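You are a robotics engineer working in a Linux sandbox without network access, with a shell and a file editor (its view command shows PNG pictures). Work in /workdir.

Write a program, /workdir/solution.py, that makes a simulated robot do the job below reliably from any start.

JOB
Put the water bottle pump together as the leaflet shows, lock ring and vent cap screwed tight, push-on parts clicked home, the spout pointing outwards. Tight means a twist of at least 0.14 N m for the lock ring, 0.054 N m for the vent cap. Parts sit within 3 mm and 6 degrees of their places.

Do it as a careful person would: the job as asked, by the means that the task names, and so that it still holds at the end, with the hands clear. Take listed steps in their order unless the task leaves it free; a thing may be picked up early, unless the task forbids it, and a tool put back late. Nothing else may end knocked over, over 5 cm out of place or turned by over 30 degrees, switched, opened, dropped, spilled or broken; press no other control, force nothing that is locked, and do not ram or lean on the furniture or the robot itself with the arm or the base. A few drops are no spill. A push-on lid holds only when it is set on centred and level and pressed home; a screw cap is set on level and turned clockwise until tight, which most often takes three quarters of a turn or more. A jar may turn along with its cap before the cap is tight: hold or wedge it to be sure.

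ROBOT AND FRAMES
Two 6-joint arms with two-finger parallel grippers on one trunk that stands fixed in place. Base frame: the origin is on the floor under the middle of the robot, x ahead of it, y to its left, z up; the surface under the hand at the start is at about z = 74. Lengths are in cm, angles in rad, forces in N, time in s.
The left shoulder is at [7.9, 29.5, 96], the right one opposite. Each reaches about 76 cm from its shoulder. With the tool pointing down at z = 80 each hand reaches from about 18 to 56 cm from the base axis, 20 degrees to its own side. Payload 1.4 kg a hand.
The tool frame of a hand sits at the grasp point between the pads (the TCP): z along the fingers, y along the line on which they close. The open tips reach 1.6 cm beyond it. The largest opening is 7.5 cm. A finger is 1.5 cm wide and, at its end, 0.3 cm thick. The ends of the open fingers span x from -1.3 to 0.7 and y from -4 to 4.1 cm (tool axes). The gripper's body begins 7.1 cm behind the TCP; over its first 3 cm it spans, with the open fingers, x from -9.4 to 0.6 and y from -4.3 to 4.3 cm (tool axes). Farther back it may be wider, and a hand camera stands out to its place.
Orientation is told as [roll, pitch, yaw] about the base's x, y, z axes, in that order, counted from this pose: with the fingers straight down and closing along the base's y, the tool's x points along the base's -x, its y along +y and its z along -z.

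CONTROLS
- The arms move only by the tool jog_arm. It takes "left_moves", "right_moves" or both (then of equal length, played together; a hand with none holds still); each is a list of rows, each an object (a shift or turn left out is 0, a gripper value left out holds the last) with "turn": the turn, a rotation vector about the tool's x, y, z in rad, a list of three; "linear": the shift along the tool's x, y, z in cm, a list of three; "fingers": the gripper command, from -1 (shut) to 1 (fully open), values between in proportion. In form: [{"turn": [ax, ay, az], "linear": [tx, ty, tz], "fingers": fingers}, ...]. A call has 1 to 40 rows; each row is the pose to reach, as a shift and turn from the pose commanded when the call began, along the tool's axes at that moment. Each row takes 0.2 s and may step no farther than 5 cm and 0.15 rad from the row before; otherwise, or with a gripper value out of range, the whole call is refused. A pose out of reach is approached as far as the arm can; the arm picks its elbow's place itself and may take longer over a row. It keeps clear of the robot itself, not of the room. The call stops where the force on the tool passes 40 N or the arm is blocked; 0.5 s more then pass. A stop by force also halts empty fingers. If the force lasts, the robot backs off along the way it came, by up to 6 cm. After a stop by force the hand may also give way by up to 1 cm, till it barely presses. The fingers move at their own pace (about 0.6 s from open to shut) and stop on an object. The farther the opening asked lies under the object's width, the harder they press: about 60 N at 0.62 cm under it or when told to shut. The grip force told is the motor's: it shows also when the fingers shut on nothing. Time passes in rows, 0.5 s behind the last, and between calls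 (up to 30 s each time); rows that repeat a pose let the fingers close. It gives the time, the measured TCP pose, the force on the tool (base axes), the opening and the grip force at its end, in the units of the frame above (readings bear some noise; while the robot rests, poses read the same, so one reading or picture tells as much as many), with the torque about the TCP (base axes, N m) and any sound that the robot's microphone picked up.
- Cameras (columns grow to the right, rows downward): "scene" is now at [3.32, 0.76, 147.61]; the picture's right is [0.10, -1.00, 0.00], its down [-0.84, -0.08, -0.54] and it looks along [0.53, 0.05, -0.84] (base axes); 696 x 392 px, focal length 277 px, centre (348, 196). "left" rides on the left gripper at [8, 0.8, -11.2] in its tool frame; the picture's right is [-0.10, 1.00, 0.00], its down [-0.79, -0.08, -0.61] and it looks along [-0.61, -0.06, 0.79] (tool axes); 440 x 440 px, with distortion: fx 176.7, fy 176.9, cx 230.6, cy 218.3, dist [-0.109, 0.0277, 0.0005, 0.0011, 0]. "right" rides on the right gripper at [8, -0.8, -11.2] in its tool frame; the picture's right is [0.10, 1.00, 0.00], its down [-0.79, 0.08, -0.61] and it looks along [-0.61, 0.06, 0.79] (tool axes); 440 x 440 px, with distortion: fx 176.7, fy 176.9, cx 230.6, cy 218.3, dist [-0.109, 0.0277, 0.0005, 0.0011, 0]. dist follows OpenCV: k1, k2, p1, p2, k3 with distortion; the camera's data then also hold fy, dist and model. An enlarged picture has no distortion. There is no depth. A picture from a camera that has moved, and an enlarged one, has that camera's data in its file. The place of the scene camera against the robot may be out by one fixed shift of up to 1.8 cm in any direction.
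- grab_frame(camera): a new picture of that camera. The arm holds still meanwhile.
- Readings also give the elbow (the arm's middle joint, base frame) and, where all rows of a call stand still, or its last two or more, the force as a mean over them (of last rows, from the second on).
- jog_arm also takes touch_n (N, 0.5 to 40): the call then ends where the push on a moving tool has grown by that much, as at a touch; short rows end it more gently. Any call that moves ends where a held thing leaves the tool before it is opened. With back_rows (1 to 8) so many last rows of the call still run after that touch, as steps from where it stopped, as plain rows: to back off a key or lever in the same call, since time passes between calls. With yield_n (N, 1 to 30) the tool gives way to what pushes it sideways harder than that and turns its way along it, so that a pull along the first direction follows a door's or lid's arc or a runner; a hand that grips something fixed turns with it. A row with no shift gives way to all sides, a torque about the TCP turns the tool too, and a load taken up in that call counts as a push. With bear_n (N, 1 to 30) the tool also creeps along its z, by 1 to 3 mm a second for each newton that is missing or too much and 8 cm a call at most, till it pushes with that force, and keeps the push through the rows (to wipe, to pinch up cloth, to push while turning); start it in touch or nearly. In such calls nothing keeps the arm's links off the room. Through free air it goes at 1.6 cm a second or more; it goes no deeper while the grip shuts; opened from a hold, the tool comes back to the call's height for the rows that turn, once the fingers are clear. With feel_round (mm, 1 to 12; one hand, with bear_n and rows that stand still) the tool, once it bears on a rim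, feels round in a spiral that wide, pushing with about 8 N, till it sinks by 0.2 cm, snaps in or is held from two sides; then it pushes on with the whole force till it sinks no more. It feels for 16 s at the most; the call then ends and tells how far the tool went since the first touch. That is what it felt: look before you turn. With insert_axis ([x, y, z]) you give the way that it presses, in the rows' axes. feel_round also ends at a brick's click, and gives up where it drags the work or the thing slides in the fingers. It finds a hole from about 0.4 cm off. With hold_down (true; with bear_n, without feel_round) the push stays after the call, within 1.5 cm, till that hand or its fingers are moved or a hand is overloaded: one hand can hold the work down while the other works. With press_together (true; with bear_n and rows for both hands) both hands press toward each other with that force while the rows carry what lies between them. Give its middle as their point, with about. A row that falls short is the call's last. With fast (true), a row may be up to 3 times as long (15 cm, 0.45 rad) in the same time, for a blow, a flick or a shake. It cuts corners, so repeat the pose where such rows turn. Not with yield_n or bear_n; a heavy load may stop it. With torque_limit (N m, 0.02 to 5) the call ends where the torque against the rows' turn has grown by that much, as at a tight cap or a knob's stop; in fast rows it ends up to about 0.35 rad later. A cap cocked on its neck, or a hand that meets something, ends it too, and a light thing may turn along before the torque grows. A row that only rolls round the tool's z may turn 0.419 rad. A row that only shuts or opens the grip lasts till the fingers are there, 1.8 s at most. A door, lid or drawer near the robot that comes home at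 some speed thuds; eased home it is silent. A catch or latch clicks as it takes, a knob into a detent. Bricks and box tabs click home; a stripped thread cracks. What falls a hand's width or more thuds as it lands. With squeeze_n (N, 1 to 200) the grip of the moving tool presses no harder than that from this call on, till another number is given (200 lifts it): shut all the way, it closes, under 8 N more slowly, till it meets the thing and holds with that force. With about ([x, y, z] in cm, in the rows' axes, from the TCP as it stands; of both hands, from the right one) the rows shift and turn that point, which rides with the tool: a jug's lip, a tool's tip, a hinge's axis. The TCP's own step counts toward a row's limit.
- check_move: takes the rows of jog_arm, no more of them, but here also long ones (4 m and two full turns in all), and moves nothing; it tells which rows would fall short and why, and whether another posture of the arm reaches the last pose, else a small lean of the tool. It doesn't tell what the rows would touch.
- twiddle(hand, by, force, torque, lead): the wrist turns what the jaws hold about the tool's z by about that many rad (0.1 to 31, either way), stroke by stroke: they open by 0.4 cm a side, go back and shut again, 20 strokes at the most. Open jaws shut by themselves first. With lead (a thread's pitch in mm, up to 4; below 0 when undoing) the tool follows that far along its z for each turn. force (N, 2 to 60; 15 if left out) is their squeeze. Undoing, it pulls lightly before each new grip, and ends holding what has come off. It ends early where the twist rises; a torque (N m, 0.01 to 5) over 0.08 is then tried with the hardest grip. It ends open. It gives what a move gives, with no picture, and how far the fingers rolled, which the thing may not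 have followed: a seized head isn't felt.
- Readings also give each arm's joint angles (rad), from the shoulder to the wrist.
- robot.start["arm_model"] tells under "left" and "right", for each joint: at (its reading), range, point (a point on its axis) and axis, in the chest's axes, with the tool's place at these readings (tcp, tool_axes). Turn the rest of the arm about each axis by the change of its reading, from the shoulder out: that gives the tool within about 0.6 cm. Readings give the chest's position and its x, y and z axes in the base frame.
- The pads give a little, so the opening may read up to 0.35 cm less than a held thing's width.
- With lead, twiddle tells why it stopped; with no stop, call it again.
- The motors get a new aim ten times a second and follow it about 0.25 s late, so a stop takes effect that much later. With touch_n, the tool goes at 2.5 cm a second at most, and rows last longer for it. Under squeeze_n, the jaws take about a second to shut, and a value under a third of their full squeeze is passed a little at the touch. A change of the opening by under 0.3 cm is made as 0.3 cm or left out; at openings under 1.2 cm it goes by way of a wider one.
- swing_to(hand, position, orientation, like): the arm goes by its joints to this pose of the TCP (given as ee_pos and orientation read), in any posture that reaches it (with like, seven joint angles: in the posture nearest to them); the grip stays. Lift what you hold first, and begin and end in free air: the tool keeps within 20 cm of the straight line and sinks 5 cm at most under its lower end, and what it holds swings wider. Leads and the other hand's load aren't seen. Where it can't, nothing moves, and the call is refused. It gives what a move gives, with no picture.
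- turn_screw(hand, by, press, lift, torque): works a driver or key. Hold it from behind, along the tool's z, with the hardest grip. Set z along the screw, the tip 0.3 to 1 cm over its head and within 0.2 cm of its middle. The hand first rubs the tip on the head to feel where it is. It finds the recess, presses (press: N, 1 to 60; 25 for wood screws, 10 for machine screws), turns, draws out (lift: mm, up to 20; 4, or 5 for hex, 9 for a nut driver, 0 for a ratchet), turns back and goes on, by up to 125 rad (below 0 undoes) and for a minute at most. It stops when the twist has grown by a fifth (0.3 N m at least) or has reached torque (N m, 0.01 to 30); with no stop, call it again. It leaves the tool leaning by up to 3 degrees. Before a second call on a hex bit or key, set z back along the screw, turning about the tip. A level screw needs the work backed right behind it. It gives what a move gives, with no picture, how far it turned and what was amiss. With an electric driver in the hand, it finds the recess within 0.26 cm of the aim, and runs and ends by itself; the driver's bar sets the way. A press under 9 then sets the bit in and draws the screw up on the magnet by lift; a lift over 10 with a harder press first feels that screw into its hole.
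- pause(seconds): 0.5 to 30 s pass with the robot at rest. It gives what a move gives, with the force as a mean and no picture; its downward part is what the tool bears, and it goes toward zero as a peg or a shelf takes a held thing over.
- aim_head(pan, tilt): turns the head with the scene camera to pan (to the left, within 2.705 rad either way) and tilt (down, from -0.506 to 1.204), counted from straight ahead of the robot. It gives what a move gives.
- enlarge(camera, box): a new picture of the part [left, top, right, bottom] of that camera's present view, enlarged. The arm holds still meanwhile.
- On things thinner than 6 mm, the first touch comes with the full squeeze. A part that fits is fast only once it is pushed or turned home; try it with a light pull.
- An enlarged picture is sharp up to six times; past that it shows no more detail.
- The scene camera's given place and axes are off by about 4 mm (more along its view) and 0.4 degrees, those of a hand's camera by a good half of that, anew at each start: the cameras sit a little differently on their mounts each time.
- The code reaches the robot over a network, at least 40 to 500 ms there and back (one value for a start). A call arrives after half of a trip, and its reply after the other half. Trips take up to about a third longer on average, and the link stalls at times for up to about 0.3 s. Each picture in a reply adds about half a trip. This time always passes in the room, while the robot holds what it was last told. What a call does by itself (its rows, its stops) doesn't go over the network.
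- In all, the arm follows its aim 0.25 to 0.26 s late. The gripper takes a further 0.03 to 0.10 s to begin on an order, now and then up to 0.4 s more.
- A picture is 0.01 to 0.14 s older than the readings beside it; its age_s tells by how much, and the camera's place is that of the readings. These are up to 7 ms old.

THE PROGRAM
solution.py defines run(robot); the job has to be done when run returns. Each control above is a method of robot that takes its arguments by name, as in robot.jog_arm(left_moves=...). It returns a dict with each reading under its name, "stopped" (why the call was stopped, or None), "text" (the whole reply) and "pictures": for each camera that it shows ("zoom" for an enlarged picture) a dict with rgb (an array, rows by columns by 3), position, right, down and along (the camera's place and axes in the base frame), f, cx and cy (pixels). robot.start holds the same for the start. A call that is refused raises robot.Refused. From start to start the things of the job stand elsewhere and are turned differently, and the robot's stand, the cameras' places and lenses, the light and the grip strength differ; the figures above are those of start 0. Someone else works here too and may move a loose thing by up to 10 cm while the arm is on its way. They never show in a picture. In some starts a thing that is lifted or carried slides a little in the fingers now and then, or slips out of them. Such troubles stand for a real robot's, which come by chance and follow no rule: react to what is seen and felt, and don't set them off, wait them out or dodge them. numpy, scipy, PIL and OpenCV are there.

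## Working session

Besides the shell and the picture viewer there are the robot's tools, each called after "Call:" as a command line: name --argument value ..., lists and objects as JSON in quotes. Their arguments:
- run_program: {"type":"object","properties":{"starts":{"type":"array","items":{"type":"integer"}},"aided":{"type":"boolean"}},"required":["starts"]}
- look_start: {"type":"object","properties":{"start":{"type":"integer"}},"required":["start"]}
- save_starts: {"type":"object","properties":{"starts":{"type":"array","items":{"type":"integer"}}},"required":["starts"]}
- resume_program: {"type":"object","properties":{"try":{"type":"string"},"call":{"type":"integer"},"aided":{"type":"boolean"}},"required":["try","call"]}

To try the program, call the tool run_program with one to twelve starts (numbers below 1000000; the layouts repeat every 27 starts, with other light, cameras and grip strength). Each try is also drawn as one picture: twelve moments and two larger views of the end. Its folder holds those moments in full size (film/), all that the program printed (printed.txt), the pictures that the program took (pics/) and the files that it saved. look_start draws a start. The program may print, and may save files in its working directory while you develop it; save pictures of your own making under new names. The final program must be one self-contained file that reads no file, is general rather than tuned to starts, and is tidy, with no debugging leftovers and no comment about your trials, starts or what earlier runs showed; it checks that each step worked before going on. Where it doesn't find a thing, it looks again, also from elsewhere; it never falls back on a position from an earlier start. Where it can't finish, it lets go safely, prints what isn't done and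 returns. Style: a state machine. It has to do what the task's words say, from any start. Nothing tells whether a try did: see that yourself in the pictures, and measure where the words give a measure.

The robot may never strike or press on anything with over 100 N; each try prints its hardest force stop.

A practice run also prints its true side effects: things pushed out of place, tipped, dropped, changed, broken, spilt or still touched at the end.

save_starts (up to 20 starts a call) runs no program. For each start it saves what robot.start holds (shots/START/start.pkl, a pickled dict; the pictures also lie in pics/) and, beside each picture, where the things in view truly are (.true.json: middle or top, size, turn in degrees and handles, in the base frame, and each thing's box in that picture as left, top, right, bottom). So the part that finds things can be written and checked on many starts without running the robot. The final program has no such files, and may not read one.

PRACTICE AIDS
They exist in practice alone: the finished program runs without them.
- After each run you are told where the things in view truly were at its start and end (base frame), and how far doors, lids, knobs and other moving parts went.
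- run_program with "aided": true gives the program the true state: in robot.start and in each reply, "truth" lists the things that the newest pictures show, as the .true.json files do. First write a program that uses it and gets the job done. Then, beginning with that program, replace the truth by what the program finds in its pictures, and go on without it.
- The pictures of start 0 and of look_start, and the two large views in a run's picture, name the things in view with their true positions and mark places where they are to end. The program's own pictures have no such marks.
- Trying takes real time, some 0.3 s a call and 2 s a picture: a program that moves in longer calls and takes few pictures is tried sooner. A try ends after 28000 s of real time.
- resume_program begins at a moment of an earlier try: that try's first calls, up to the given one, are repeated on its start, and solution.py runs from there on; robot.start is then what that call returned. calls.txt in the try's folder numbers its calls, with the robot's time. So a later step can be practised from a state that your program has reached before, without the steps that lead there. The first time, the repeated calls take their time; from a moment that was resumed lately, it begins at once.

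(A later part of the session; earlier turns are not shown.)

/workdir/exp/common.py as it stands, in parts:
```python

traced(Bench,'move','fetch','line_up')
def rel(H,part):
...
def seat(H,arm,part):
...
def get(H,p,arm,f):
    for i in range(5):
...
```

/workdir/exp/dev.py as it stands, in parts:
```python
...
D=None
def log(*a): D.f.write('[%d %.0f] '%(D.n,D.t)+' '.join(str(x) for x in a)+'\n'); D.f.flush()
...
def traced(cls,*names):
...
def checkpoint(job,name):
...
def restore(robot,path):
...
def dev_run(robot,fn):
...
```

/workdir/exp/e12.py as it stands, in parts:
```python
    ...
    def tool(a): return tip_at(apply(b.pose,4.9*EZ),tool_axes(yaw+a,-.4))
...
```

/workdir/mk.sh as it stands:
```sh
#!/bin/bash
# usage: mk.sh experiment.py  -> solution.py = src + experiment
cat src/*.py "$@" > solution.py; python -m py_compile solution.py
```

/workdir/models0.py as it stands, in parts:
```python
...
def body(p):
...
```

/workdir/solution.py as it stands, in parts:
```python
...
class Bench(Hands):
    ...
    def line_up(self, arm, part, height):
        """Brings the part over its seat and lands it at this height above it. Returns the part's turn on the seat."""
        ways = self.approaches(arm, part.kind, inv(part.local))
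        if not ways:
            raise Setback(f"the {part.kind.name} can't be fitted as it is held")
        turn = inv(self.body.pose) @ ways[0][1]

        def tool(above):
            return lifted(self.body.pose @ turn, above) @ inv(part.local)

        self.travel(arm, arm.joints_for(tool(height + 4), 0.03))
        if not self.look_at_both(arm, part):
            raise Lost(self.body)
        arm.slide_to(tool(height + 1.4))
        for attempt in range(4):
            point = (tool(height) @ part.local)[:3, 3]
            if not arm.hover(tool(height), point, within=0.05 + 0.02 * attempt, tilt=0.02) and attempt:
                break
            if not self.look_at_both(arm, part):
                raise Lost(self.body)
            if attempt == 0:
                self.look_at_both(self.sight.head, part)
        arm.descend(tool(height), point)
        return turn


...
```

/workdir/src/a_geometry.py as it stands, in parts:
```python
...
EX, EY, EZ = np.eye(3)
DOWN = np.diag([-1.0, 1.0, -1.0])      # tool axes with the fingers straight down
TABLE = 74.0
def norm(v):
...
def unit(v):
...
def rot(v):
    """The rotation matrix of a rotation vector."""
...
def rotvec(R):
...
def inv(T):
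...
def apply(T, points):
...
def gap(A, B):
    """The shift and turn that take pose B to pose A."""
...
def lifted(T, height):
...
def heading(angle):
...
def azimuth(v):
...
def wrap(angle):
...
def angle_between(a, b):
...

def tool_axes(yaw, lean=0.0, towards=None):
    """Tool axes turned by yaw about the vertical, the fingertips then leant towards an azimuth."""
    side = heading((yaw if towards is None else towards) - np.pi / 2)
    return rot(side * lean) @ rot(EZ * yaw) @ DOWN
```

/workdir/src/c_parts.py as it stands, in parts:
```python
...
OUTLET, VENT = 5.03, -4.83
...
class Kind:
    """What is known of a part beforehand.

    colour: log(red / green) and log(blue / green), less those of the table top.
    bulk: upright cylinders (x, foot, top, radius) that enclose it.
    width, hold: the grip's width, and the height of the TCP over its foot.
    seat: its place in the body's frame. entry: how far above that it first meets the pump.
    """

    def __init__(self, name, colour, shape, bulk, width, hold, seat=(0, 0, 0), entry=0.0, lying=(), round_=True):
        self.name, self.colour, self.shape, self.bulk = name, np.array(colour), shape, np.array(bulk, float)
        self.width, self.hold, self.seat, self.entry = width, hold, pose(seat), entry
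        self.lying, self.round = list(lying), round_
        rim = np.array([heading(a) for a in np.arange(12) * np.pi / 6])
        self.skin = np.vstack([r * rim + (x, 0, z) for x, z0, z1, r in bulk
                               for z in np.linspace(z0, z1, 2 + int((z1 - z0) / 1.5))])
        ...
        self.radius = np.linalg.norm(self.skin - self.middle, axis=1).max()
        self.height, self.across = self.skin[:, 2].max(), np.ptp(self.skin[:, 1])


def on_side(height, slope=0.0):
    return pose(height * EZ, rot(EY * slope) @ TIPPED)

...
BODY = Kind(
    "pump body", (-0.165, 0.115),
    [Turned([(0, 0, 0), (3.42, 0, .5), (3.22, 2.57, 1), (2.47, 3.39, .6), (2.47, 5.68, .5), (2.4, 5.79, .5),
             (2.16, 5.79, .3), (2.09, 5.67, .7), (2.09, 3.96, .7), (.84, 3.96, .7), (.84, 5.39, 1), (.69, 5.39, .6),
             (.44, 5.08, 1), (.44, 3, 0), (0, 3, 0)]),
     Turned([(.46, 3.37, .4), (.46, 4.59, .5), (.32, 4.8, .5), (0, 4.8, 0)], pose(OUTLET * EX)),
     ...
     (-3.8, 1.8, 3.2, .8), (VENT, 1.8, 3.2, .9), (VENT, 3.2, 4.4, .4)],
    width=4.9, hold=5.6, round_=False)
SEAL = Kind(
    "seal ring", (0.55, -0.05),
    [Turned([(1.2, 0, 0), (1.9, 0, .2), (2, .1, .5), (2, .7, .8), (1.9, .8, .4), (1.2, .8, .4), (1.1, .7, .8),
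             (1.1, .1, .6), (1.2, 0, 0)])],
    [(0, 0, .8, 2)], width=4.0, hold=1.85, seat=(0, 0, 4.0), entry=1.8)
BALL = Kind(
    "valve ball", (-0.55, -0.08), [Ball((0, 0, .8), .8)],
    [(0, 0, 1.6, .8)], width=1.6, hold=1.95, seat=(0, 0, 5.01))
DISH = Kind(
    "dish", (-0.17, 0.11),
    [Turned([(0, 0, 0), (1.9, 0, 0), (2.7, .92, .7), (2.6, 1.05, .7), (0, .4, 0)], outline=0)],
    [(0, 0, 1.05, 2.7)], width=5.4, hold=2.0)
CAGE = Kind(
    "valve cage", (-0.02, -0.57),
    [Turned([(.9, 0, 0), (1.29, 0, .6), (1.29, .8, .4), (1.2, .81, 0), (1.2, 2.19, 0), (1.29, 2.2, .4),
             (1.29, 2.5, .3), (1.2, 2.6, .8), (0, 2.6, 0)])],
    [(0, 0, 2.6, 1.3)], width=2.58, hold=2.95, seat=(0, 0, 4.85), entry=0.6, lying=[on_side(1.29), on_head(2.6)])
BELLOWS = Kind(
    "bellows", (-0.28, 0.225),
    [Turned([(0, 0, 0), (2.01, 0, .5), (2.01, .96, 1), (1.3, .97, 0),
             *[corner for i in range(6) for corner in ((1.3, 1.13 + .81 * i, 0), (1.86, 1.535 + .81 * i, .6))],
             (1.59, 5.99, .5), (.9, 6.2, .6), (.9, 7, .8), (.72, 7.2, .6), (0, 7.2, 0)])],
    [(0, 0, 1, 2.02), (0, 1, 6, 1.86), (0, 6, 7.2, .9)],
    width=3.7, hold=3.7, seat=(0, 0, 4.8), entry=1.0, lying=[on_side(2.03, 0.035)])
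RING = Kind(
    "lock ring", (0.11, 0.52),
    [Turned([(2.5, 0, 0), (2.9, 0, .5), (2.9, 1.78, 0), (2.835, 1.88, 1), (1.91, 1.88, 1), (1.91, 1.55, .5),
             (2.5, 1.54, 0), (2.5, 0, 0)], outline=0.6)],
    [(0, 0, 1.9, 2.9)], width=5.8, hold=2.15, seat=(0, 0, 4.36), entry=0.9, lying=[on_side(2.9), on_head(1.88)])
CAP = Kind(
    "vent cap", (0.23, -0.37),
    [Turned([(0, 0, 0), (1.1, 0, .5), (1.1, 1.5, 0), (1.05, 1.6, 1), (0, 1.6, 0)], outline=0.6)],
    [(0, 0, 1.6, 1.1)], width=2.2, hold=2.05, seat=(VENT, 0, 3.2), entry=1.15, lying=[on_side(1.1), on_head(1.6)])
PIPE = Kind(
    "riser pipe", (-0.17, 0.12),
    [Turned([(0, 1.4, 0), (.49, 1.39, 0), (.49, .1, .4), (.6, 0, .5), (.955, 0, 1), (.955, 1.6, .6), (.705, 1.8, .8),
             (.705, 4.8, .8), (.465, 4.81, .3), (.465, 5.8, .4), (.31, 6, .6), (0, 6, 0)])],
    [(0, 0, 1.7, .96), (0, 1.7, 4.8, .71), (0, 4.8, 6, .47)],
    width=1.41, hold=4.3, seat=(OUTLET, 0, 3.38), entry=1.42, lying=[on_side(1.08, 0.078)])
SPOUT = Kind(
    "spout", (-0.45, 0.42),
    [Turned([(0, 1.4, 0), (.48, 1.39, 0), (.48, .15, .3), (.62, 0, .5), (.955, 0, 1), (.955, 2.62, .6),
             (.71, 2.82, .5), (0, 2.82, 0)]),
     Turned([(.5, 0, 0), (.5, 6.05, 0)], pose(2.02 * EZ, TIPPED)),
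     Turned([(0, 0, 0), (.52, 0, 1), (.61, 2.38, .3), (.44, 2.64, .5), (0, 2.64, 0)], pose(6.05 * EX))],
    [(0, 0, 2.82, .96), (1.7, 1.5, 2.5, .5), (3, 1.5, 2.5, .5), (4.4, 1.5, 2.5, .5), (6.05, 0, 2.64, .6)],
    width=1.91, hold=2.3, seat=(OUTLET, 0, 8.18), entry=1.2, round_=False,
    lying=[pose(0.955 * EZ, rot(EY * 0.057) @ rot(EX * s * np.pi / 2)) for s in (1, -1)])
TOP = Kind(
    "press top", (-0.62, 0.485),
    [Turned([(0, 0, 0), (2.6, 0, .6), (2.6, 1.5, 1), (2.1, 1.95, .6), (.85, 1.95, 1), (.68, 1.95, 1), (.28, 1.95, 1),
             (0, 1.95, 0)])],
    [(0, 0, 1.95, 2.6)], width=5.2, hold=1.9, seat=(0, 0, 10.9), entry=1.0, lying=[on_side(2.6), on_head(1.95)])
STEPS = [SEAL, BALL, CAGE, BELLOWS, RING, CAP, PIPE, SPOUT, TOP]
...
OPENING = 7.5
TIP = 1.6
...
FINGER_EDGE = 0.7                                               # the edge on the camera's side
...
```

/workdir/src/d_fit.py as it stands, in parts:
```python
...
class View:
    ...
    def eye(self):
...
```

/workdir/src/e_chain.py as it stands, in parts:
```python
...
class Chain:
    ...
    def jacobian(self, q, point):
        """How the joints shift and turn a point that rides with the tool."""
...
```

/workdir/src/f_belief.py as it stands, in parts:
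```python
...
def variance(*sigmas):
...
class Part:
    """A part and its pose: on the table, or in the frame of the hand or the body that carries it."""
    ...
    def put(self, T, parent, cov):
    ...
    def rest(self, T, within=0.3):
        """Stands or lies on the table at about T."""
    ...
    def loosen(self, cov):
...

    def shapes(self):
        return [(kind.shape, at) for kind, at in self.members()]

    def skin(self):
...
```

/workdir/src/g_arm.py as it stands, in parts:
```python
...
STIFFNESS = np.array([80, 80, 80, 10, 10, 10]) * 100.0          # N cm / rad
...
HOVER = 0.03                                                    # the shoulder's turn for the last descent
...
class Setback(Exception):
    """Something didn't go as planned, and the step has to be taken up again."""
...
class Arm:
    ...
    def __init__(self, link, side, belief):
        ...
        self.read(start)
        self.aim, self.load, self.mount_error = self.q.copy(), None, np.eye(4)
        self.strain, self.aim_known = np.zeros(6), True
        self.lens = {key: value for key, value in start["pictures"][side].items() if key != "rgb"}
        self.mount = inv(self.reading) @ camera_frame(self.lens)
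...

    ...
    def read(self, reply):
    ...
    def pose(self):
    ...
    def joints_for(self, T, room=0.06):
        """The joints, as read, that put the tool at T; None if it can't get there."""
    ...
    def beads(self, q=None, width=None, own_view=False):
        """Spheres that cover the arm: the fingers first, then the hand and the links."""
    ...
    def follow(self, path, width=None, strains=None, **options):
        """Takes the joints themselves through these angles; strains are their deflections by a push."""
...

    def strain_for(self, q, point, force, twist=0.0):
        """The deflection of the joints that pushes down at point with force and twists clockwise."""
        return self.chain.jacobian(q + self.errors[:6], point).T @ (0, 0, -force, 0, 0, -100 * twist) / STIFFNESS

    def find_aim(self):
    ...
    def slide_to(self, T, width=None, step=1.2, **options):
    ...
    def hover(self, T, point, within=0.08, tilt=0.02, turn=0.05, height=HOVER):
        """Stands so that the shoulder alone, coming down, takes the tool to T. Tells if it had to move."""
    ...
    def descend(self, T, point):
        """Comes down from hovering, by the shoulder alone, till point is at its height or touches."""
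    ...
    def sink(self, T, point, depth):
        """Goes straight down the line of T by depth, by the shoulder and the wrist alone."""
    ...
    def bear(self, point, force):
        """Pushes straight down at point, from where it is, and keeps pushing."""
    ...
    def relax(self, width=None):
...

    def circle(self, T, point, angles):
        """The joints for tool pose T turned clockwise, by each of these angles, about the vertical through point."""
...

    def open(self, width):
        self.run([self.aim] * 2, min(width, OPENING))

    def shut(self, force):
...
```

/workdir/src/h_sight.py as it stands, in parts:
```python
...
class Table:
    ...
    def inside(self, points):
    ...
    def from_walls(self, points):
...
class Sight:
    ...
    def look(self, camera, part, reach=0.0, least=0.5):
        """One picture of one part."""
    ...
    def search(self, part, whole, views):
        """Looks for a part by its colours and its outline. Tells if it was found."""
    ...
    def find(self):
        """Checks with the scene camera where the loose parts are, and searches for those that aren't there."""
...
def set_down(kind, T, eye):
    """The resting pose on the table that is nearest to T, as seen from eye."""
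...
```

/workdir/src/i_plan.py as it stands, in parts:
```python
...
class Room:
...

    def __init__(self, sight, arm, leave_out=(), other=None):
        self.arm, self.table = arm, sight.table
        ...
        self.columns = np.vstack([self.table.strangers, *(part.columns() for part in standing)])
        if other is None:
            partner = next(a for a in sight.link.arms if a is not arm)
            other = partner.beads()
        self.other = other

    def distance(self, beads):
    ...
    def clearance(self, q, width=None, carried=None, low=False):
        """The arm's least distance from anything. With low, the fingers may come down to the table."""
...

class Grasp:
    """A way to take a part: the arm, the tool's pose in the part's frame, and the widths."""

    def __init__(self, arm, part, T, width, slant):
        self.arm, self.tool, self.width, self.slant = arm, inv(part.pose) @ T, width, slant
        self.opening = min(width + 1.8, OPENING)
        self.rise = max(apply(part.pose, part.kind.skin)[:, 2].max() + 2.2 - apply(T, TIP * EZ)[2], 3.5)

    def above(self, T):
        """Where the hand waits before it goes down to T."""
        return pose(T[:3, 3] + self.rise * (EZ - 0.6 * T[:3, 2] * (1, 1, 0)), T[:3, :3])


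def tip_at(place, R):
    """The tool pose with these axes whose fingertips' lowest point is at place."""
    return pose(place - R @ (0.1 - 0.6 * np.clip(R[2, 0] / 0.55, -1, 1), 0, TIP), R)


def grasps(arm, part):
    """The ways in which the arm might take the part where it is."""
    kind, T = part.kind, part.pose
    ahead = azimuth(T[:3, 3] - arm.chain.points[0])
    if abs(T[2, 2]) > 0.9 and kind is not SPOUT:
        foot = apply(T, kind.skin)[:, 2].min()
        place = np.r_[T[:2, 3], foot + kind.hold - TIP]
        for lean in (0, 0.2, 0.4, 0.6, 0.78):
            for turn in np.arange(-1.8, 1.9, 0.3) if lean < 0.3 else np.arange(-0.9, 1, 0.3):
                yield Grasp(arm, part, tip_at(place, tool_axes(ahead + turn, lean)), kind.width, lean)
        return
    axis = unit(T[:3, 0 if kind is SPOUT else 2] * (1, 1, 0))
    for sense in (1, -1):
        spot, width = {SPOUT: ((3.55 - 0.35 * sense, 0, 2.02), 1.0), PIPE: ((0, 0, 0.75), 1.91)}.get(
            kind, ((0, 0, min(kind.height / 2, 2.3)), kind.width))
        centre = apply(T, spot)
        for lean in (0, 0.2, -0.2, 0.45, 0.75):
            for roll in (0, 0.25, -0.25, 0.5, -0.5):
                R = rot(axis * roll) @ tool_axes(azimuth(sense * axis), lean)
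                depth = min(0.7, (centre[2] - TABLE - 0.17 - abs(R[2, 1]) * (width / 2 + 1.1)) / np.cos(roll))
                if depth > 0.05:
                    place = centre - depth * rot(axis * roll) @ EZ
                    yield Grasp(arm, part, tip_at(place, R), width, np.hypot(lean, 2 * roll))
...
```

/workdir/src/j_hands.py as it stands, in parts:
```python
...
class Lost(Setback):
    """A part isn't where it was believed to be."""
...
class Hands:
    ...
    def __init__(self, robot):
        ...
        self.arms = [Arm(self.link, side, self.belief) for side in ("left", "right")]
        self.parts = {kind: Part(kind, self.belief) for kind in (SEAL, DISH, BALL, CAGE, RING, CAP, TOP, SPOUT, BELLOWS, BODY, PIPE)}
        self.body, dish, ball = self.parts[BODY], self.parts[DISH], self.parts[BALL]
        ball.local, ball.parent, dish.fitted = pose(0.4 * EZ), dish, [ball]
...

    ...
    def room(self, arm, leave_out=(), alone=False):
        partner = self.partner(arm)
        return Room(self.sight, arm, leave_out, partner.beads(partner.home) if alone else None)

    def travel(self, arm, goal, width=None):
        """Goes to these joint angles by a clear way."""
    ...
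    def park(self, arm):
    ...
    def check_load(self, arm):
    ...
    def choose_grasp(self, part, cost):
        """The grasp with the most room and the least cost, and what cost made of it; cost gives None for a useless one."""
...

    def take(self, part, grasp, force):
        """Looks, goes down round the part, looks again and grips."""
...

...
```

```bash
cd /workdir && python - <<'E'
s=open('src/c_parts.py').read()
s=s.replace('''    width, hold: the grip's width, and the height of the TCP over its foot.
    seat: its place in the body's frame. entry: how far above that it first meets the pump.
    """

    def __init__(self, name, colour, shape, bulk, width, hold, seat=(0, 0, 0), entry=0.0, lying=(), round_=True):
        self.name, self.colour, self.shape, self.bulk = name, np.array(colour), shape, np.array(bulk, float)
        self.width, self.hold, self.seat, self.entry = width, hold, pose(seat), entry
        self.lying, self.round = list(lying), round_
''','''    width, hold, squeeze: the grip's width, the height of the TCP over its foot, and the grip's force.
    seat: its place in the body's frame. entry: the height over that at which it is set on.
    facing: the hand's yaws in the body's frame that keep clear of the pump, each with its leeway.
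    lying: its other resting poses.
    """

    def __init__(self, name, colour, shape, bulk, width, hold, squeeze=30, seat=(0, 0, 0), entry=0.0,
                 facing=((0, np.pi),), lying=(), round_=True):
        self.name, self.colour, self.shape, self.bulk = name, np.array(colour), shape, np.array(bulk, float)
        self.width, self.hold, self.squeeze, self.seat, self.entry = width, hold, squeeze, pose(seat), entry
        self.facing, self.lying, self.round = facing, list(lying), round_
''')
s=s.replace('''        self.height, self.across = self.skin[:, 2].max(), np.ptp(self.skin[:, 1])
''','''        self.height, self.across = self.skin[:, 2].max(), np.ptp(self.skin[:, 1])

    def allows(self, yaw):
        return any(abs(wrap(yaw - middle)) <= leeway for middle, leeway in self.facing)
''')
s=s.replace("width=4.9, hold=5.6, round_=False)","width=4.9, hold=5.6, facing=((0, 0.9), (np.pi, 0.9)), round_=False)")
s=s.replace("hold=1.85, seat=(0, 0, 4.0), entry=1.8)","hold=1.85, squeeze=3, seat=(0, 0, 4.0), entry=1.6)")
s=s.replace("hold=1.95, seat=(0, 0, 5.01))","hold=1.95, squeeze=12, seat=(0, 0, 5.01))")
s=s.replace("width=3.7, hold=3.7, seat=(0, 0, 4.8), entry=1.0,","width=3.7, hold=3.7, squeeze=12, seat=(0, 0, 4.8), entry=2.3,")
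s=s.replace("hold=2.15, seat=(0, 0, 4.36), entry=0.9, lying","hold=2.15, squeeze=60, seat=(0, 0, 4.36), entry=4.3,\n    lying")
s=s.replace("seat=(VENT, 0, 3.2), entry=1.15, lying","seat=(VENT, 0, 3.2), entry=0.7,\n    facing=((np.pi, 0.55),), lying")
s=s.replace("seat=(OUTLET, 0, 3.38), entry=1.42, lying","seat=(OUTLET, 0, 3.38), entry=0.9, facing=((0, 0.7),), lying")
s=s.replace("seat=(OUTLET, 0, 8.18), entry=1.2,","seat=(OUTLET, 0, 8.18), entry=0.8,")
s=s.replace("seat=(0, 0, 10.9), entry=1.0, lying","seat=(0, 0, 10.9), entry=0.6,\n    facing=((0, 0.8), (np.pi, 0.8)), lying")
s=s.replace('''def tool_axes''','''def tool_axes''')
open('src/c_parts.py','w').write(s)

s=open('src/a_geometry.py').read()
s=s.replace('''def tool_axes(yaw, lean=0.0, towards=None):
    """Tool axes turned by yaw about the vertical, the fingertips then leant towards an azimuth."""
    side = heading((yaw if towards is None else towards) - np.pi / 2)
    return rot(side * lean) @ rot(EZ * yaw) @ DOWN
''','''def tool_axes(yaw, lean=0.0):
    """Tool axes turned by yaw about the vertical, the fingertips then leant away from the camera's side."""
    return rot(heading(yaw - np.pi / 2) * lean) @ rot(EZ * yaw) @ DOWN


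def tool_yaw(T):
    return azimuth(T[:3, 1]) - np.pi / 2
''')
open('src/a_geometry.py','w').write(s)

s=open('src/f_belief.py').read()
s=s.replace('''    def shapes(self):''','''    def bears(self, kind):
        return any(part.kind is kind for part in self.fitted)

    def shapes(self):''')
open('src/f_belief.py','w').write(s)

s=open('src/i_plan.py').read()
a=s.index("class Grasp:")
s=s[:a]+'''class Grasp:
    """A way to take a part that rests at some pose: the arm, the tool's pose in the part's frame, and the widths."""

    def __init__(self, arm, part, rest, T, width, slant=0.0):
        self.arm, self.rest, self.tool, self.width, self.slant = arm, rest, inv(rest) @ T, width, slant
        self.opening = min(width + 1.8, OPENING)
        self.rise = max(apply(rest, part.skin())[:, 2].max() + 2.2 - apply(T, TIP * EZ)[2], 3.5)

    def above(self, T):
        """Where the hand waits before it goes down to T."""
        return pose(T[:3, 3] + self.rise * (EZ - 0.6 * T[:3, 2] * (1, 1, 0)), T[:3, :3])


def tip_at(place, R):
    """The tool pose with these axes whose fingertips' lowest point is at place."""
    return pose(place - R @ (0.1 - 0.6 * np.clip(R[2, 0] / 0.55, -1, 1), 0, TIP), R)


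def from_above(kind, yaw=np.pi, lean=0.0):
    """The tool's pose in the frame of an upright part that it holds."""
    return tip_at((kind.hold - TIP) * EZ, tool_axes(yaw, lean))


def grasps(arm, part):
    """The ways in which the arm might take the part where it is."""
    kind, T = part.kind, part.pose
    ahead = azimuth(T[:3, 3] - arm.chain.points[0])
    if abs(T[2, 2]) > 0.9:
        taken, raised = (RING, RING.seat[2, 3]) if part.bears(RING) else (kind, 0.0)
        foot = pose(np.r_[T[:2, 3], apply(T, kind.skin)[:, 2].min() + raised])
        for lean in (0, 0.2, 0.4, 0.6, 0.78):
            turns = np.arange(-1.8, 1.9, 0.3) if lean < 0.3 else np.arange(-0.9, 1, 0.3)
            for yaw in [azimuth(-T[:3, 0])] if kind is SPOUT else ahead + turns:
                if not part.bears(CAP) or kind.allows(yaw - azimuth(T[:3, 0])):
                    yield Grasp(arm, part, T, foot @ from_above(taken, yaw, lean), taken.width, lean)
        return
    axis = unit(T[:3, 0 if kind is SPOUT else 2] * (1, 1, 0))
    for sense in (1, -1):
        spot, width = {SPOUT: ((3.55 - 0.35 * sense, 0, 2.02), 1.0), PIPE: ((0, 0, 0.75), 1.91)}.get(
            kind, ((0, 0, min(kind.height / 2, 2.3)), kind.width))
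        centre = apply(T, spot)
        for lean in (0, 0.2, -0.2, 0.45, 0.75):
            for roll in (0, 0.25, -0.25, 0.5, -0.5):
                R = rot(axis * roll) @ tool_axes(azimuth(sense * axis), lean)
                depth = min(0.7, (centre[2] - TABLE - 0.17 - abs(R[2, 1]) * (width / 2 + 1.1)) / np.cos(roll))
                if depth > 0.05:
                    place = centre - depth * rot(axis * roll) @ EZ
                    yield Grasp(arm, part, T, tip_at(place, R), width, np.hypot(lean, 2 * roll))


def standing(room, grasp, T, spare=0.0):
    """How well the arm can go down to tool pose T and up again: the clearance, or None if it can't."""
    down, up = room.arm.joints_for(T, 0.1 + spare), room.arm.joints_for(grasp.above(T), 0.08 + spare)
    if down is None or up is None:
        return None
    clear = min(room.clearance(q, grasp.opening, low=True) for q in (down, (down + up) / 2, up))
    return min(clear, 2.5, 8 * room.arm.chain.room(down)) if clear > 0.5 else None


def sweep(room, centre, lean, middle, leeway, width):
    """The tool yaws, from the largest down, over which the hand can turn round an upright part at centre."""
    def free(yaw):
        q = room.arm.joints_for(tip_at(centre, tool_axes(yaw, lean)), 0.15)
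        return q is not None and room.clearance(q, width) > 1.0

    yaws = middle + np.linspace(leeway, -leeway, 1 + int(np.ceil(leeway / 0.05)))
    labels, count = ndimage.label([free(yaw) for yaw in yaws])
    return max((yaws[labels == i + 1] for i in range(count)), key=len, default=[])
'''
s=s.replace('''        if other is None:
            partner = next(a for a in sight.link.arms if a is not arm)
            other = partner.beads()
        self.other = other
''','''        self.other = other
''').replace("def __init__(self, sight, arm, leave_out=(), other=None):","def __init__(self, sight, arm, leave_out, other):")
open('src/i_plan.py','w').write(s)

s=open('src/j_hands.py').read()
s=s.replace("partner.beads(partner.home) if alone else None)","partner.beads(partner.home if alone else None))")
s=s.replace('''        self.parts = {kind: Part(kind, self.belief) for kind in (SEAL, DISH, BALL, CAGE, RING, CAP, TOP, SPOUT, BELLOWS, BODY, PIPE)}
''','''        clearest_first = (SEAL, DISH, BALL, CAGE, RING, CAP, TOP, SPOUT, BELLOWS, BODY, PIPE)
        self.parts = {kind: Part(kind, self.belief) for kind in clearest_first}
''')
a=s.index("    def take(self")
s=s[:a]+'''    def reach(self, part, grasp):
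        """Looks, goes down round the part, looks again and lands the open fingers."""
        arm, sign = grasp.arm, part.parent if part.parent is self.parts[DISH] else part
        planned = part.pose
        self.travel(arm, arm.joints_for(grasp.above(planned @ grasp.tool), 0.03), grasp.opening)
        if not self.sight.look(arm, sign, reach=1.5):
            raise Lost(sign)
        if norm(gap(part.pose, planned) * (1, 1, 1, 5, 5, 5)) > 2.5:
            raise Setback(f"the {part.kind.name} has moved")
        T = part.pose @ grasp.tool
        arm.slide_to(lifted(T, 1.4))
        arm.hover(T, apply(T, TIP * EZ), within=0.25, tilt=0.03)
        if not self.sight.look(arm, sign, least=0.4):
            raise Lost(sign)
        T = part.pose @ grasp.tool
        arm.hover(T, apply(T, TIP * EZ), within=0.12, tilt=0.02)
        arm.descend(T, apply(T, TIP * EZ))

    def take(self, part, grasp):
        """Shuts the fingers on the part."""
        arm = grasp.arm
        self.reach(part, grasp)
        local = inv(arm.pose) @ part.pose
        arm.shut(part.kind.squeeze)
        if not grasp.width - 0.6 < arm.width < grasp.width + 0.35:
            arm.open(grasp.opening)
            raise Lost(part)
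        if isinstance(part.parent, Part) and part in part.parent.fitted:
            part.parent.fitted.remove(part)
        if part.upright and part.kind.round:
            local[1, 3] = local[1, 2] * (local[2, 3] - 0.5) / local[2, 2]
        part.put(arm.pose @ local, arm, variance(0.1, 0.12, 0.12, 0.02, 0.03, 0.03))
        arm.load, arm.grasp, arm.held_width = part, grasp, arm.width

    def lift(self, arm, height):
        """Goes up, and back along the fingers if they lean."""
        T = arm.pose
        arm.slide_to(pose(T[:3, 3] + height * (EZ - 0.6 * T[:3, 2] * (1, 1, 0)), T[:3, :3]))
        self.check_load(arm)

    def pick(self, part, grasp):
        self.park(self.partner(grasp.arm))
        self.take(part, grasp)
        self.lift(grasp.arm, 4)

    def release(self, arm, by):
        arm.open(arm.width + by)
        arm.load = None

    def put_down(self, arm, place):
        """Sets what the hand holds on the table with this pose."""
        part, grasp = arm.load, arm.grasp
        self.travel(arm, arm.joints_for(grasp.above(place @ grasp.tool), 0.03))
        self.sight.look(arm, part)
        T = lifted(place, -0.05) @ inv(part.local)
        arm.slide_to(lifted(T, 1.4))
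        arm.hover(T, place[:3, 3], within=0.3, tilt=0.025, turn=0.05)
        arm.descend(T, place[:3, 3])
        self.check_load(arm)
        self.release(arm, 1.8)
        part.rest(set_down(part.kind, part.pose, part.pose[:3, 3] + 100 * EZ))
        self.lift(arm, grasp.rise)
'''
open('src/j_hands.py','w').write(s)

s=open('src/g_arm.py').read()
s=s.replace("self.aim, self.load, self.mount_error = self.q.copy(), None, np.eye(4)\n        self.strain, self.aim_known = np.zeros(6), True\n",
"self.aim, self.strain, self.aim_known = self.q.copy(), np.zeros(6), True\n        self.load, self.grasp, self.held_width, self.mount_error = None, None, 0.0, np.eye(4)\n")
a=s.index("    def circle"); b=s.index("    def open(")
s=s[:a]+'''    def circle(self, centre, lean, yaws, press=0.0):
        """Turns the hand through these yaws, its fingertips round centre, pressing down meanwhile."""
        path = [self.joints_for(tip_at(centre, tool_axes(yaw, lean)), 0.03) for yaw in yaws]
        if any(q is None for q in path):
            raise Setback(f"the {self.side} arm can't turn there")
        self.follow(path, strains=[self.strain_for(q, centre, press * min(1, (i + 1) / 2)) for i, q in enumerate(path)])

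'''+s[b:]
s=s.replace('''    def strain_for(self, q, point, force, twist=0.0):
        """The deflection of the joints that pushes down at point with force and twists clockwise."""
        return self.chain.jacobian(q + self.errors[:6], point).T @ (0, 0, -force, 0, 0, -100 * twist) / STIFFNESS
''','''    def strain_for(self, q, point, force):
        """The deflection of the joints that pushes down at point with this force."""
        return -force * self.chain.jacobian(q + self.errors[:6], point)[2] / STIFFNESS
''')
open('src/g_arm.py','w').write(s)
E
cat > src/k_bench.py <<'E'


# ---------------------------------------------------------------- arranging things
# The pump is light. For work on one of its arms, and for tightening, the other hand holds it by an arm.

RING_LEAN = -0.4        # the working hand leans away from the holding one


class Bench(Hands):
    """Decides where things are put, and gets a part into the hand that fits it."""

    def free_spots(self, part):
        """Places on the table, each with its distance from the nearest other thing, edge or wall."""
        table = self.sight.table
        spots = np.array([(x, y, TABLE) for x in np.arange(22, 62, 2.0) for y in np.arange(-40, 41, 2.0)])
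        columns = self.room(self.arms[0], [part]).columns
        clear = (cdist(spots[:, :2], columns[:, :2]) - columns[:, 2]).min(1, initial=20.0)
        return spots, np.min([clear, table.inside(spots) - 1, table.from_walls(spots) - 3], axis=0)

    def staging(self, part, taker):
        """Free places (cost, spot), the best first, from which that arm can take the part easily."""
        spots, clear = self.free_spots(part)
        clear -= part.kind.radius
        reach = np.linalg.norm((spots - taker.chain.points[0])[:, :2], axis=1)
        pump = 20.0 if part is self.body or not self.body.known else np.linalg.norm(spots - self.body.middle, axis=1)
        cost = np.maximum(abs(reach - 37) - 5, 0) / 4 + np.maximum(5 - clear, 0) + np.maximum(19 - pump, 0) / 3
        usable = np.flatnonzero((clear > 1.5) & (reach > 25) & (reach < 49) & (pump > 9))
        return [(cost[i], spots[i]) for i in usable[np.argsort(cost[usable])]]

    def placing(self, grasp, part, places):
        """The cost and pose of the best place (cost, spot, turn or None) at which the grasp can set the part down."""
        arm, T = grasp.arm, grasp.rest
        room, best, tried = self.room(arm, [part], alone=True), (np.inf, None), 0
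        for cost, spot, given in places:
            if cost >= best[0] or tried > 12:
                break
            ahead = azimuth(spot - arm.chain.points[0]) - tool_yaw(T @ grasp.tool)
            for turn in [ahead + t for t in (0, 0.6, -0.6, 1.2, -1.2)] if given is None else [given]:
                R = rot(turn * EZ)
                place = pose(spot + R @ (T[:3, 3] - (*apply(T, part.kind.middle)[:2], TABLE)), R @ T[:3, :3])
                if arm.joints_for(grasp.above(place @ grasp.tool), 0.08) is not None:
                    tried += 1
                    clear = standing(room, grasp, place @ grasp.tool)
                    if clear is not None and cost + 2.5 - clear < best[0]:
                        best = (cost + 2.5 - clear, place)
        return None if best[1] is None else best

    def move(self, part, places):
        """Carries a part to one of these places. Tells if there was a way."""
        grasp, place = self.choose_grasp(part, lambda grasp: self.placing(grasp, part, places))
        if grasp is not None:
            self.pick(part, grasp)
            self.put_down(grasp.arm, place)
        return grasp is not None

    # ------------------------------------------------------------ where the pump has to stand

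    def holding(self, helper, kind, at):
        """The grasp by which the helper holds the pump, standing at that pose, for work on this kind of part."""
        end, width = (-1, CAP.width) if kind in (PIPE, SPOUT) else (1, 1.76)
        return Grasp(helper, self.body, at, at @ tip_at(4.6 * end * EX, tool_axes(np.pi * (end > 0), 0.76)), width)

    def work_room(self, worker, kind, at, held):
        """The worker's room with the pump at that pose; None if it has to be held and can't be."""
        room = self.room(worker, [self.body, self.parts[kind]], alone=True)
        if held:
            grasp = self.holding(self.partner(worker), kind, at)
            q = grasp.arm.joints_for(at @ grasp.tool)
            if q is None:
                return None
            room.other = grasp.arm.beads(q, grasp.opening)
        return room

    def approaches(self, room, kind, tool, at, spare=0.0):
        """The cost and the part's seated pose for each way in which the arm, holding it so, can fit it."""
        found = []
        for turn in np.arange(24) * np.pi / 12 if kind.round else [0]:
            place = kind.seat @ pose(R=rot(turn * EZ))
            if kind.allows(tool_yaw(place @ tool)):
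                down, up = (room.arm.joints_for(lifted(at @ place, h) @ tool, 0.1 + spare) for h in (0, kind.entry + 4.5))
                if down is not None and up is not None:
                    clear = min(2.5, *(room.clearance(q, kind.width + 1.5) for q in (down, up)))
                    if clear > 0.5 + 5 * spare:
                        found.append((2.5 - clear + 0.5 * abs(down[5]) + 3 * abs(down[4] - np.pi / 2), place))
        return sorted(found, key=lambda f: f[0])

    def strokes(self, room, kind, at, held):
        """The tool yaws over which a ring or cap on the pump can be turned."""
        centre, yaw = apply(at @ kind.seat, (kind.hold - TIP) * EZ), azimuth(-at[:3, 0])
        if kind is CAP:
            return sweep(room, centre, 0.0, yaw, CAP.facing[0][1], CAP.width + 1.2)
        if held:
            return sweep(room, centre, RING_LEAN, yaw, 0.5, OPENING)
        return sweep(room, centre, 0.0, azimuth(centre - room.arm.chain.points[0]), 2.0, OPENING)

    def can_work(self, worker, kind, at, held, spare=0.0):
        """Whether that arm can do this step with the pump standing at that pose."""
        room = self.work_room(worker, kind, at, held)
        if room is None:
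            return False
        if held:
            grasp = self.holding(self.partner(worker), kind, at)
            around = self.room(grasp.arm, [self.body], alone=True)
            around.columns[:, 2] += 8 * spare
            if standing(around, grasp, at @ grasp.tool, spare) is None:
                return False
        if kind in (RING, CAP) and len(self.strokes(room, kind, at, held)) < (7 if held else 16) + 30 * spare:
            return False
        return kind is RING and held or bool(self.approaches(room, kind, from_above(kind), at, spare))

    def stations(self, kinds, held):
        """Places (cost, spot, turn) for the pump at which one arm can do all these steps."""
        spots, clear = self.free_spots(self.body)
        options, found, now = [], [], azimuth(self.body.pose[:3, 0])
        for worker in self.arms:
            own, other = ((spots - arm.chain.points[0])[:, :2] for arm in (worker, self.partner(worker)))
            near, far = np.linalg.norm(own, axis=1), np.linalg.norm(other, axis=1)
            cost = np.maximum(11 - clear, 0) / 2 + np.maximum(abs(near - 38) - 4, 0) / 3
            cost += np.maximum(abs(far - 50) - 6, 0) / 3 if held else np.maximum(far - 44, 0) / 10
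            for i in np.flatnonzero((clear > 7) & (near > 27) & (near < 48)):
                yaw = azimuth(other[i]) + np.pi * (kinds[0] in (RING, CAP))
                options += [(cost[i] + abs(t), worker, spots[i], yaw + t)
                            for t in (np.arange(-0.9, 1, 0.3) if held else [now - yaw])]
        for cost, worker, spot, yaw in sorted(options, key=lambda option: option[0])[:1500]:
            at = pose(spot, rot(yaw * EZ))
            if all(self.can_work(worker, kind, at, held, spare=0.1) for kind in kinds):
                found.append((cost, apply(at, BODY.middle * (1, 1, 0)), yaw - now if held else None))
                if len(found) >= 30:
                    break
        return found

    def station(self, kinds, held):
        """The arms that can do the first of these steps. If there is none, it moves the pump instead."""
        workers = [arm for arm in self.arms if self.can_work(arm, kinds[0], self.body.pose, held)]
        if workers and (held or self.body.fitted or any(self.can_work(arm, RING, self.body.pose, False) for arm in workers)):
            return workers
        places = self.stations(kinds, held) or self.stations(kinds[:1], held)
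        halfway = [(cost, spot, wrap(turn) / 2) for cost, spot, turn in places if turn is not None]
        nearer = [(cost, spot, None) for arm in self.arms for cost, spot in self.staging(self.body, arm)
                  if norm(spot - self.body.middle) > 8]
        if not any(self.move(self.body, way) for way in (places, halfway, sorted(nearer, key=lambda p: p[0]))):
            raise Setback("no place for the pump")
        return []

    # ------------------------------------------------------------ bringing a part

    def meeting(self, giver, part, tool):
        """The cost, the part's upright pose in the air and the taker's grasp for handing the part over."""
        kind, taker, best = part.kind, self.partner(giver), (np.inf, None, None)
        sideways = tool[2, 0] < -0.8 if kind is SPOUT else tool[2, 0] > -0.8
        if kind is SPOUT and tool[0, 0] > 0 or kind is not SPOUT and sideways or sideways and kind is SPOUT:
            return None
        hand = from_above(kind) if kind is SPOUT else from_above(kind, azimuth(tool[:3, 2]))
        own, rooms = [giver.chain.points[0], taker.chain.points[0]], [self.room(a, [part], True) for a in (giver, taker)]
        for z, x, y in [(z, x, y) for z in (84, 88, 91) for x in (36, 42, 31) for y in (6, 13, 0)]:
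            spot = np.array([x, taker.sign * y, z])
            for lead in (0, 0.35, -0.35, 0.7, -0.7):
                T = pose(spot, rot((azimuth(spot - own[0]) + lead - azimuth(tool[:3, 2])) * EZ))
                grasp = Grasp(taker, part, pose(TABLE * EZ), pose(TABLE * EZ) @ hand, kind.width)
                q, back = (giver.joints_for(T @ tool @ pose(-d * EZ), 0.15) for d in (0, 5))
                if q is not None and back is not None and giver.chain.room(q) > 0.15:
                    clear = min(rooms[0].clearance(j, 4.0) for j in (q, back))
                    if clear > 2 and standing(rooms[1], grasp, T @ hand, 0.06) is not None:
                        cost = (z - 84) / 5 + abs(lead) + 0.5 * abs(taker.joints_for(T @ hand)[5])
                        best = min(best, (cost, T, grasp), key=lambda b: b[0])
            if best[0] < 1.2 + (z - 84) / 5:
                break
        return None if best[1] is None else (best[0], best[1:])

    def hand_over(self, giver):
        """Turns what the hand holds upright, and lets the other hand take it from above."""
        part = giver.load
        self.sight.look(giver, part)
        plan = self.meeting(giver, part, inv(part.local))
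        if plan is None:
            raise Setback(f"the {part.kind.name} can't be handed over as it is held")
        T, grasp = plan[1]
        self.travel(giver, giver.joints_for(T @ inv(part.local)))
        if not self.sight.look(giver, part) | self.sight.look(self.sight.head, part):
            raise Setback(f"the {part.kind.name} can't be seen in the hand")
        self.take(part, grasp)
        self.release(giver, 1.6)
        giver.slide_to(giver.pose @ pose(-5 * EZ))
        self.check_load(grasp.arm)
        self.park(giver)

    def fetch(self, part, workers, held):
        """Gets the part into the hand of one of these arms, which it returns, or else brings it nearer."""
        kind, at = part.kind, self.body.pose
        rooms = {arm: self.work_room(arm, kind, at, held) for arm in workers}

        def fitting(grasp):
            if grasp.arm in workers and grasp.slant < (1.0 if kind is BALL else 0.25):
                return next(iter(self.approaches(rooms[grasp.arm], kind, grasp.tool, at)), None)
            return None

        def passing(grasp):
            return self.meeting(grasp.arm, part, grasp.tool) if self.partner(grasp.arm) in workers else None

        grasp, _ = self.choose_grasp(part, fitting if part.upright else passing)
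        if grasp is not None:
            self.pick(part, grasp)
            if grasp.arm.load.upright and grasp.rest[2, 2] > 0.9:
                return grasp.arm
            self.hand_over(grasp.arm)
            return self.partner(grasp.arm)
        places = []
        for arm in workers if part.upright else map(self.partner, workers):
            axis = azimuth(part.pose[:3, 0 if kind is SPOUT else 2]) + np.pi * (kind is SPOUT and part.upright)
            for cost, spot in self.staging(part, arm)[:60]:
                ahead = azimuth(spot - arm.chain.points[0])
                places += [(cost, spot, None)] if kind.round and part.upright else [
                    (cost + abs(t) / 2, spot, ahead + t - axis) for t in (0, 0.7, -0.7, 1.3, -1.3)]
        if not self.move(part, sorted(places, key=lambda place: place[0])):
            raise Setback(f"no way to bring the {kind.name}")
        return None
E
```

```text
(no output)
```

```bash
cd /workdir && python - <<'E'
s=open('src/k_bench.py').read()
s=s.replace('''        sideways = tool[2, 0] < -0.8 if kind is SPOUT else tool[2, 0] > -0.8
        if kind is SPOUT and tool[0, 0] > 0 or kind is not SPOUT and sideways or sideways and kind is SPOUT:
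            return None
''','''        if tool[0 if kind is SPOUT else 2, 0] > -0.8:       # the giver's fingers must widen away from the taker's
            return None
''')
s=s.replace("if grasp.arm.load.upright and grasp.rest[2, 2] > 0.9:","if grasp.rest[2, 2] > 0.9:")
s=s.replace("if q is not None and back is not None and giver.chain.room(q) > 0.15:","if q is not None and back is not None:")
open('src/k_bench.py','w').write(s)
s=open('src/c_parts.py').read()
s=s.replace("width=1.41, hold=4.3","width=1.41, hold=4.9")
open('src/c_parts.py','w').write(s)
E
cat > src/l_fit.py <<'E'


# ---------------------------------------------------------------- fitting parts

PITCH = {RING: 0.3, CAP: 0.2}
PUSHES = (14, 22, 28, 33)


class Fitter(Bench):
    """Sets parts on the pump, pushes them home and screws them tight."""

    holder = None

    def look_at_both(self, camera, part):
        seen = self.sight.look(camera, self.body, least=0.45)
        return self.sight.look(camera, part, least=0.45) and seen

    def off_seat(self, part):
        """How far the part is beside and above its seat, and how far it is tilted or turned."""
        T = inv(self.body.pose @ part.kind.seat) @ part.pose
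        return norm(T[:2, 3]), T[2, 3], angle_between(T[:3, 2], EZ) if part.kind.round else norm(rotvec(T[:3, :3]))

    # ------------------------------------------------------------ holding the pump

    def hold(self, helper, kind):
        """Stands the fingertips on the table, either side of one of the pump's arms, and grips that arm."""
        grasp = self.holding(helper, kind, self.body.pose)
        self.reach(self.body, grasp)
        self.holder, helper.grasp = helper, grasp
        helper.bear(apply(helper.pose, (FINGER_EDGE, 0, TIP)), 12)
        helper.shut(200)
        if abs(helper.width - grasp.width) > 0.4:
            raise Setback("the pump isn't held")
        self.body.loosen(variance(0.2, 0.2, 0, 0, 0, 0.04))

    def let_go(self):
        helper, self.holder = self.holder, None
        if helper is not None:
            helper.open(helper.grasp.opening)
            helper.relax()
            self.lift(helper, helper.grasp.rise)
            self.body.loosen(variance(0.2, 0.2, 0, 0, 0, 0.04))

    # ------------------------------------------------------------ setting a part on

    def approach(self, arm, held):
        """Brings what the hand holds over its seat. Returns its seated pose in the body's frame."""
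        part = arm.load
        room = self.work_room(arm, part.kind, self.body.pose, held)
        ways = room and self.approaches(room, part.kind, inv(part.local), self.body.pose)
        if not ways:
            raise Setback(f"the {part.kind.name} can't be fitted as it is held")
        place = ways[0][1]
        self.travel(arm, arm.joints_for(lifted(self.body.pose @ place, part.kind.entry + 4) @ inv(part.local), 0.03))
        return place

    def land(self, arm, target, below=0.0):
        """Lands the held part at the pose that target() gives from the latest pictures, and that much lower."""
        part = arm.load

        def look(camera):
            if not self.sight.look(camera, self.body, least=0.45):
                raise Lost(self.body)
            self.check_load(arm)
            if not self.sight.look(camera, part, least=0.45):
                raise Setback(f"the {part.kind.name} can't be seen in the hand")

        look(arm)
        arm.slide_to(lifted(target(), 1.5) @ inv(part.local))
        for attempt in range(5):
            T = lifted(target(), -below / 2)
            if not arm.hover(T @ inv(part.local), T[:3, 3], 0.05 + 0.02 * attempt, height=HOVER + below / 60) and attempt:
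                break
            look(arm)
            if attempt == 0:
                self.look_at_both(self.sight.head, part)
        T = lifted(target(), -below)
        arm.descend(T @ inv(part.local), T[:3, 3])

    def lower(self, arm, place, height):
        """Sinks the held part, along the line of its seat, to this height over it."""
        part, T = arm.load, self.body.pose @ place
        for _ in range(4):
            depth = self.off_seat(part)[1] - height
            if depth > 0.1:
                middle = lifted(T, height + max(depth - 1.3, 0))
                arm.sink(middle @ inv(part.local), middle[:3, 3], min(depth, 1.3))

    def push(self, arm, point):
        """Pushes down harder and harder. Tells if something clicked home."""
        self.link.heard = ""
        for force in PUSHES:
            arm.bear(point, force)
            arm.relax()
            if re.search("heard:.*(snap|click)", self.link.heard):
                return True
        return False

    def leave(self, arm):
        """Lets the part go where it is on the pump."""
        part = arm.load
        T = part.pose
        self.release(arm, 1.2)
        part.put(T, self.body, variance(0.1, 0.1, 0.4, 0.05, 0.05, 0.05))

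    def hook(self, arm, place):
        """Passes the lock ring's lip over the bellows, whose top it only just clears."""
        ring, bellows = arm.load, self.parts[BELLOWS]
        shift = -0.03 * unit((arm.chain.points[0] - bellows.middle) * (1, 1, 0))

        def target():
            return pose(apply(bellows.pose, 6.15 * EZ) + shift - 1.55 * EZ, (self.body.pose @ place)[:3, :3])

        for _ in range(5):
            self.land(arm, target, below=0.7)
            before = ring.local.copy()
            self.look_at_both(arm, ring)
            pivot = ring.parent.pose[:3, :3] @ gap(ring.local, before)[3:]
            if (inv(bellows.pose) @ ring.pose)[2, 3] + 1.55 < 5.75 and norm(pivot) < 0.04:
                return
            arm.slide_to(lifted(arm.pose, 2))
        raise Setback("the lock ring catches on the bellows")

    def set_on(self, arm, held):
        """Puts what the hand holds on the pump; a push-on part is pushed home. Tells if it clicked."""
        part, clicked = arm.load, False
        kind, place = part.kind, self.approach(arm, held)
        if held:
            self.hold(self.partner(arm), kind)
        if kind is RING:
            self.hook(arm, place)
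            self.lower(arm, place, 1.4)
        else:
            self.land(arm, lambda: lifted(self.body.pose @ place, kind.entry))
        if kind is BELLOWS:
            self.lower(arm, place, 0.0)
        if kind in (CAGE, PIPE, SPOUT, TOP, CAP):
            self.lower(arm, place, kind.entry - 0.4)
        if kind in (CAGE, PIPE, SPOUT, TOP):
            arm.shut(200)
            clicked = self.push(arm, part.pose[:3, 3])
        self.leave(arm)
        return clicked

    # ------------------------------------------------------------ screwing

    def stroke(self, arm, part, yaws, lean, width, squeeze, press):
        """Turns back with open fingers, grips the part, turns it clockwise and opens again. Returns the twist."""
        centre = part.pose[:3, 3] + (part.kind.hold - TIP) * EZ
        now = yaws[0] + wrap(tool_yaw(arm.pose) - np.mean(yaws)) + np.mean(yaws) - yaws[0]
        arm.circle(centre, lean, np.linspace(now, yaws[0], 2 + int(abs(now - yaws[0]) / 0.1))[1:])
        arm.shut(squeeze)
        if abs(arm.width - part.kind.width) > 0.4:
            raise Lost(part)
        arm.circle(centre, lean, yaws, press)
        twist = arm.wrench[5] / 100
        arm.relax()
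        arm.open(width)
        return twist
E
cat > exp/e13.py <<'E'
traced(Fitter,'hold','let_go','approach','land','hook','station','hand_over','pick','reach','push','leave')
def tr(H,n):
    b,r=D.truth['pump body'],D.truth[n]; return 'body %d rel %d z %.2f tilt %s'%(b['yaw'],(r['yaw']-b['yaw'])%360,r['foot_top_z'][0]-74,r['tilt'])
def main(robot):
    H=restore(robot,'/workdir/runs/023_start0/cp_atring.pkl'); H.__class__=Fitter; S=H.sight; L,R=H.arms; b=H.body
    ring=H.parts[RING]; yaw=azimuth(b.pose[:3,0])
    log(H.stroke(L,ring,yaw+np.linspace(.4,-.4,9),-.4,7.5,20,0)); S.look(S.head,b); log(tr(H,'lock ring'))
    L.slide_to(L.pose@pose(-8*EZ)); H.park(L); H.holder=R; R.grasp=H.holding(R,PIPE,b.pose); H.let_go()
    p=H.parts[CAP]
    while True:
        for a in H.arms: H.park(a)
        S.find(); t=time.time(); w=H.station([CAP],True); log('station',[a.side for a in w],time.time()-t)
        if w:
            arm=H.fetch(p,w,True)
            if arm: break
    checkpoint(H,'capheld')
    H.set_on(arm,True); H.look_at_both(arm,p); log(H.off_seat(p),tr(H,'vent cap')); checkpoint(H,'capon')
def run(robot): dev_run(robot,main)
E
sed -i "s/traced(Bench,'move','fetch','line_up')/traced(Bench,'move','fetch')/" exp/common.py; ./mk.sh exp/dev.py exp/common.py exp/e13.py
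```

```text
(no output)
```

Call:
resume_program --try "023_start0" --call 532 --aided true

```text
start 0: the program ran to its end; ended at 11452 s after 7505 calls; force stops 1, the hardest at 40 N; side effects: pump ring is still touched; picture: runs/024_start0/film.png
truly, at the start (base frame, cm): pump body middle [49.0, 1.4, 76.9], turned -98.0 degrees; seal ring middle [57.8, -2.6, 74.4], turned -31.0 degrees; valve ball middle [46.4, 17.2, 75.2], turned -120.0 degrees; bellows middle [34.6, 19.7, 77.6], turned 105.0 degrees; valve cage middle [47.1, 29.6, 75.3], turned 165.0 degrees; lock ring middle [50.5, -13.4, 74.9], turned 114.0 degrees; vent cap middle [42.8, -12.9, 74.8], turned 132.0 degrees; riser pipe middle [41.4, -2.6, 74.8], turned 158.0 degrees; spout middle [34.4, 1.0, 74.8], turned 129.0 degrees; press top middle [51.0, -25.9, 75.0], turned -49.0 degrees; new lamp disc middle [37.0, -50.0, 74.9], turned -90.0 degrees; small dish middle [46.4, 17.2, 74.5], turned -120.0 degrees; frosted lens middle [47.0, -47.0, 74.8], turned -90.0 degrees; spot lamp base middle [44.0, -65.0, 76.9], turned -90.0 degrees; reflector middle [55.0, -53.0, 75.2], turned -90.0 degrees; burnt lamp disc middle [33.0, -75.0, 74.9], turned -90.0 degrees
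truly, at the end (base frame, cm): pump body middle [43.8, 31.8, 76.9], turned -144.0 degrees; bellows middle [43.9, 31.9, 82.4], turned 77.0 degrees; lock ring middle [43.9, 31.9, 79.3], turned 167.0 degrees; vent cap middle [42.8, -12.9, 74.8], turned 132.0 degrees; riser pipe middle [41.4, -2.6, 74.8], turned 158.0 degrees; spout middle [34.4, 1.0, 74.8], turned 129.0 degrees; press top middle [51.0, -25.9, 75.0], turned -49.0 degrees; small dish middle [46.4, 17.2, 74.5], turned -120.0 degrees; new lamp disc middle [37.0, -50.0, 74.9], turned -90.0 degrees; frosted lens middle [47.0, -47.0, 74.8], turned -90.0 degrees; pump carton middle [80.0, 33.0, 81.5], turned -76.0 degrees; spot lamp base middle [44.0, -65.0, 76.9], turned -90.0 degrees; reflector middle [55.0, -53.0, 75.2], turned -90.0 degrees; leaflet middle [72.5, 0.3, 87.3], turned -88.0 degrees
EXC File "solution.py", line 891, in run
    raise Setback(f"the {self.side} arm stopped: {trouble}")
<run_path>.Setback: the left arm stopped: stopped in row 8 (left hand): the force on the tool passed its limit at 40 N (the readings are from after the stop); the commanded pose is now the measured one
```

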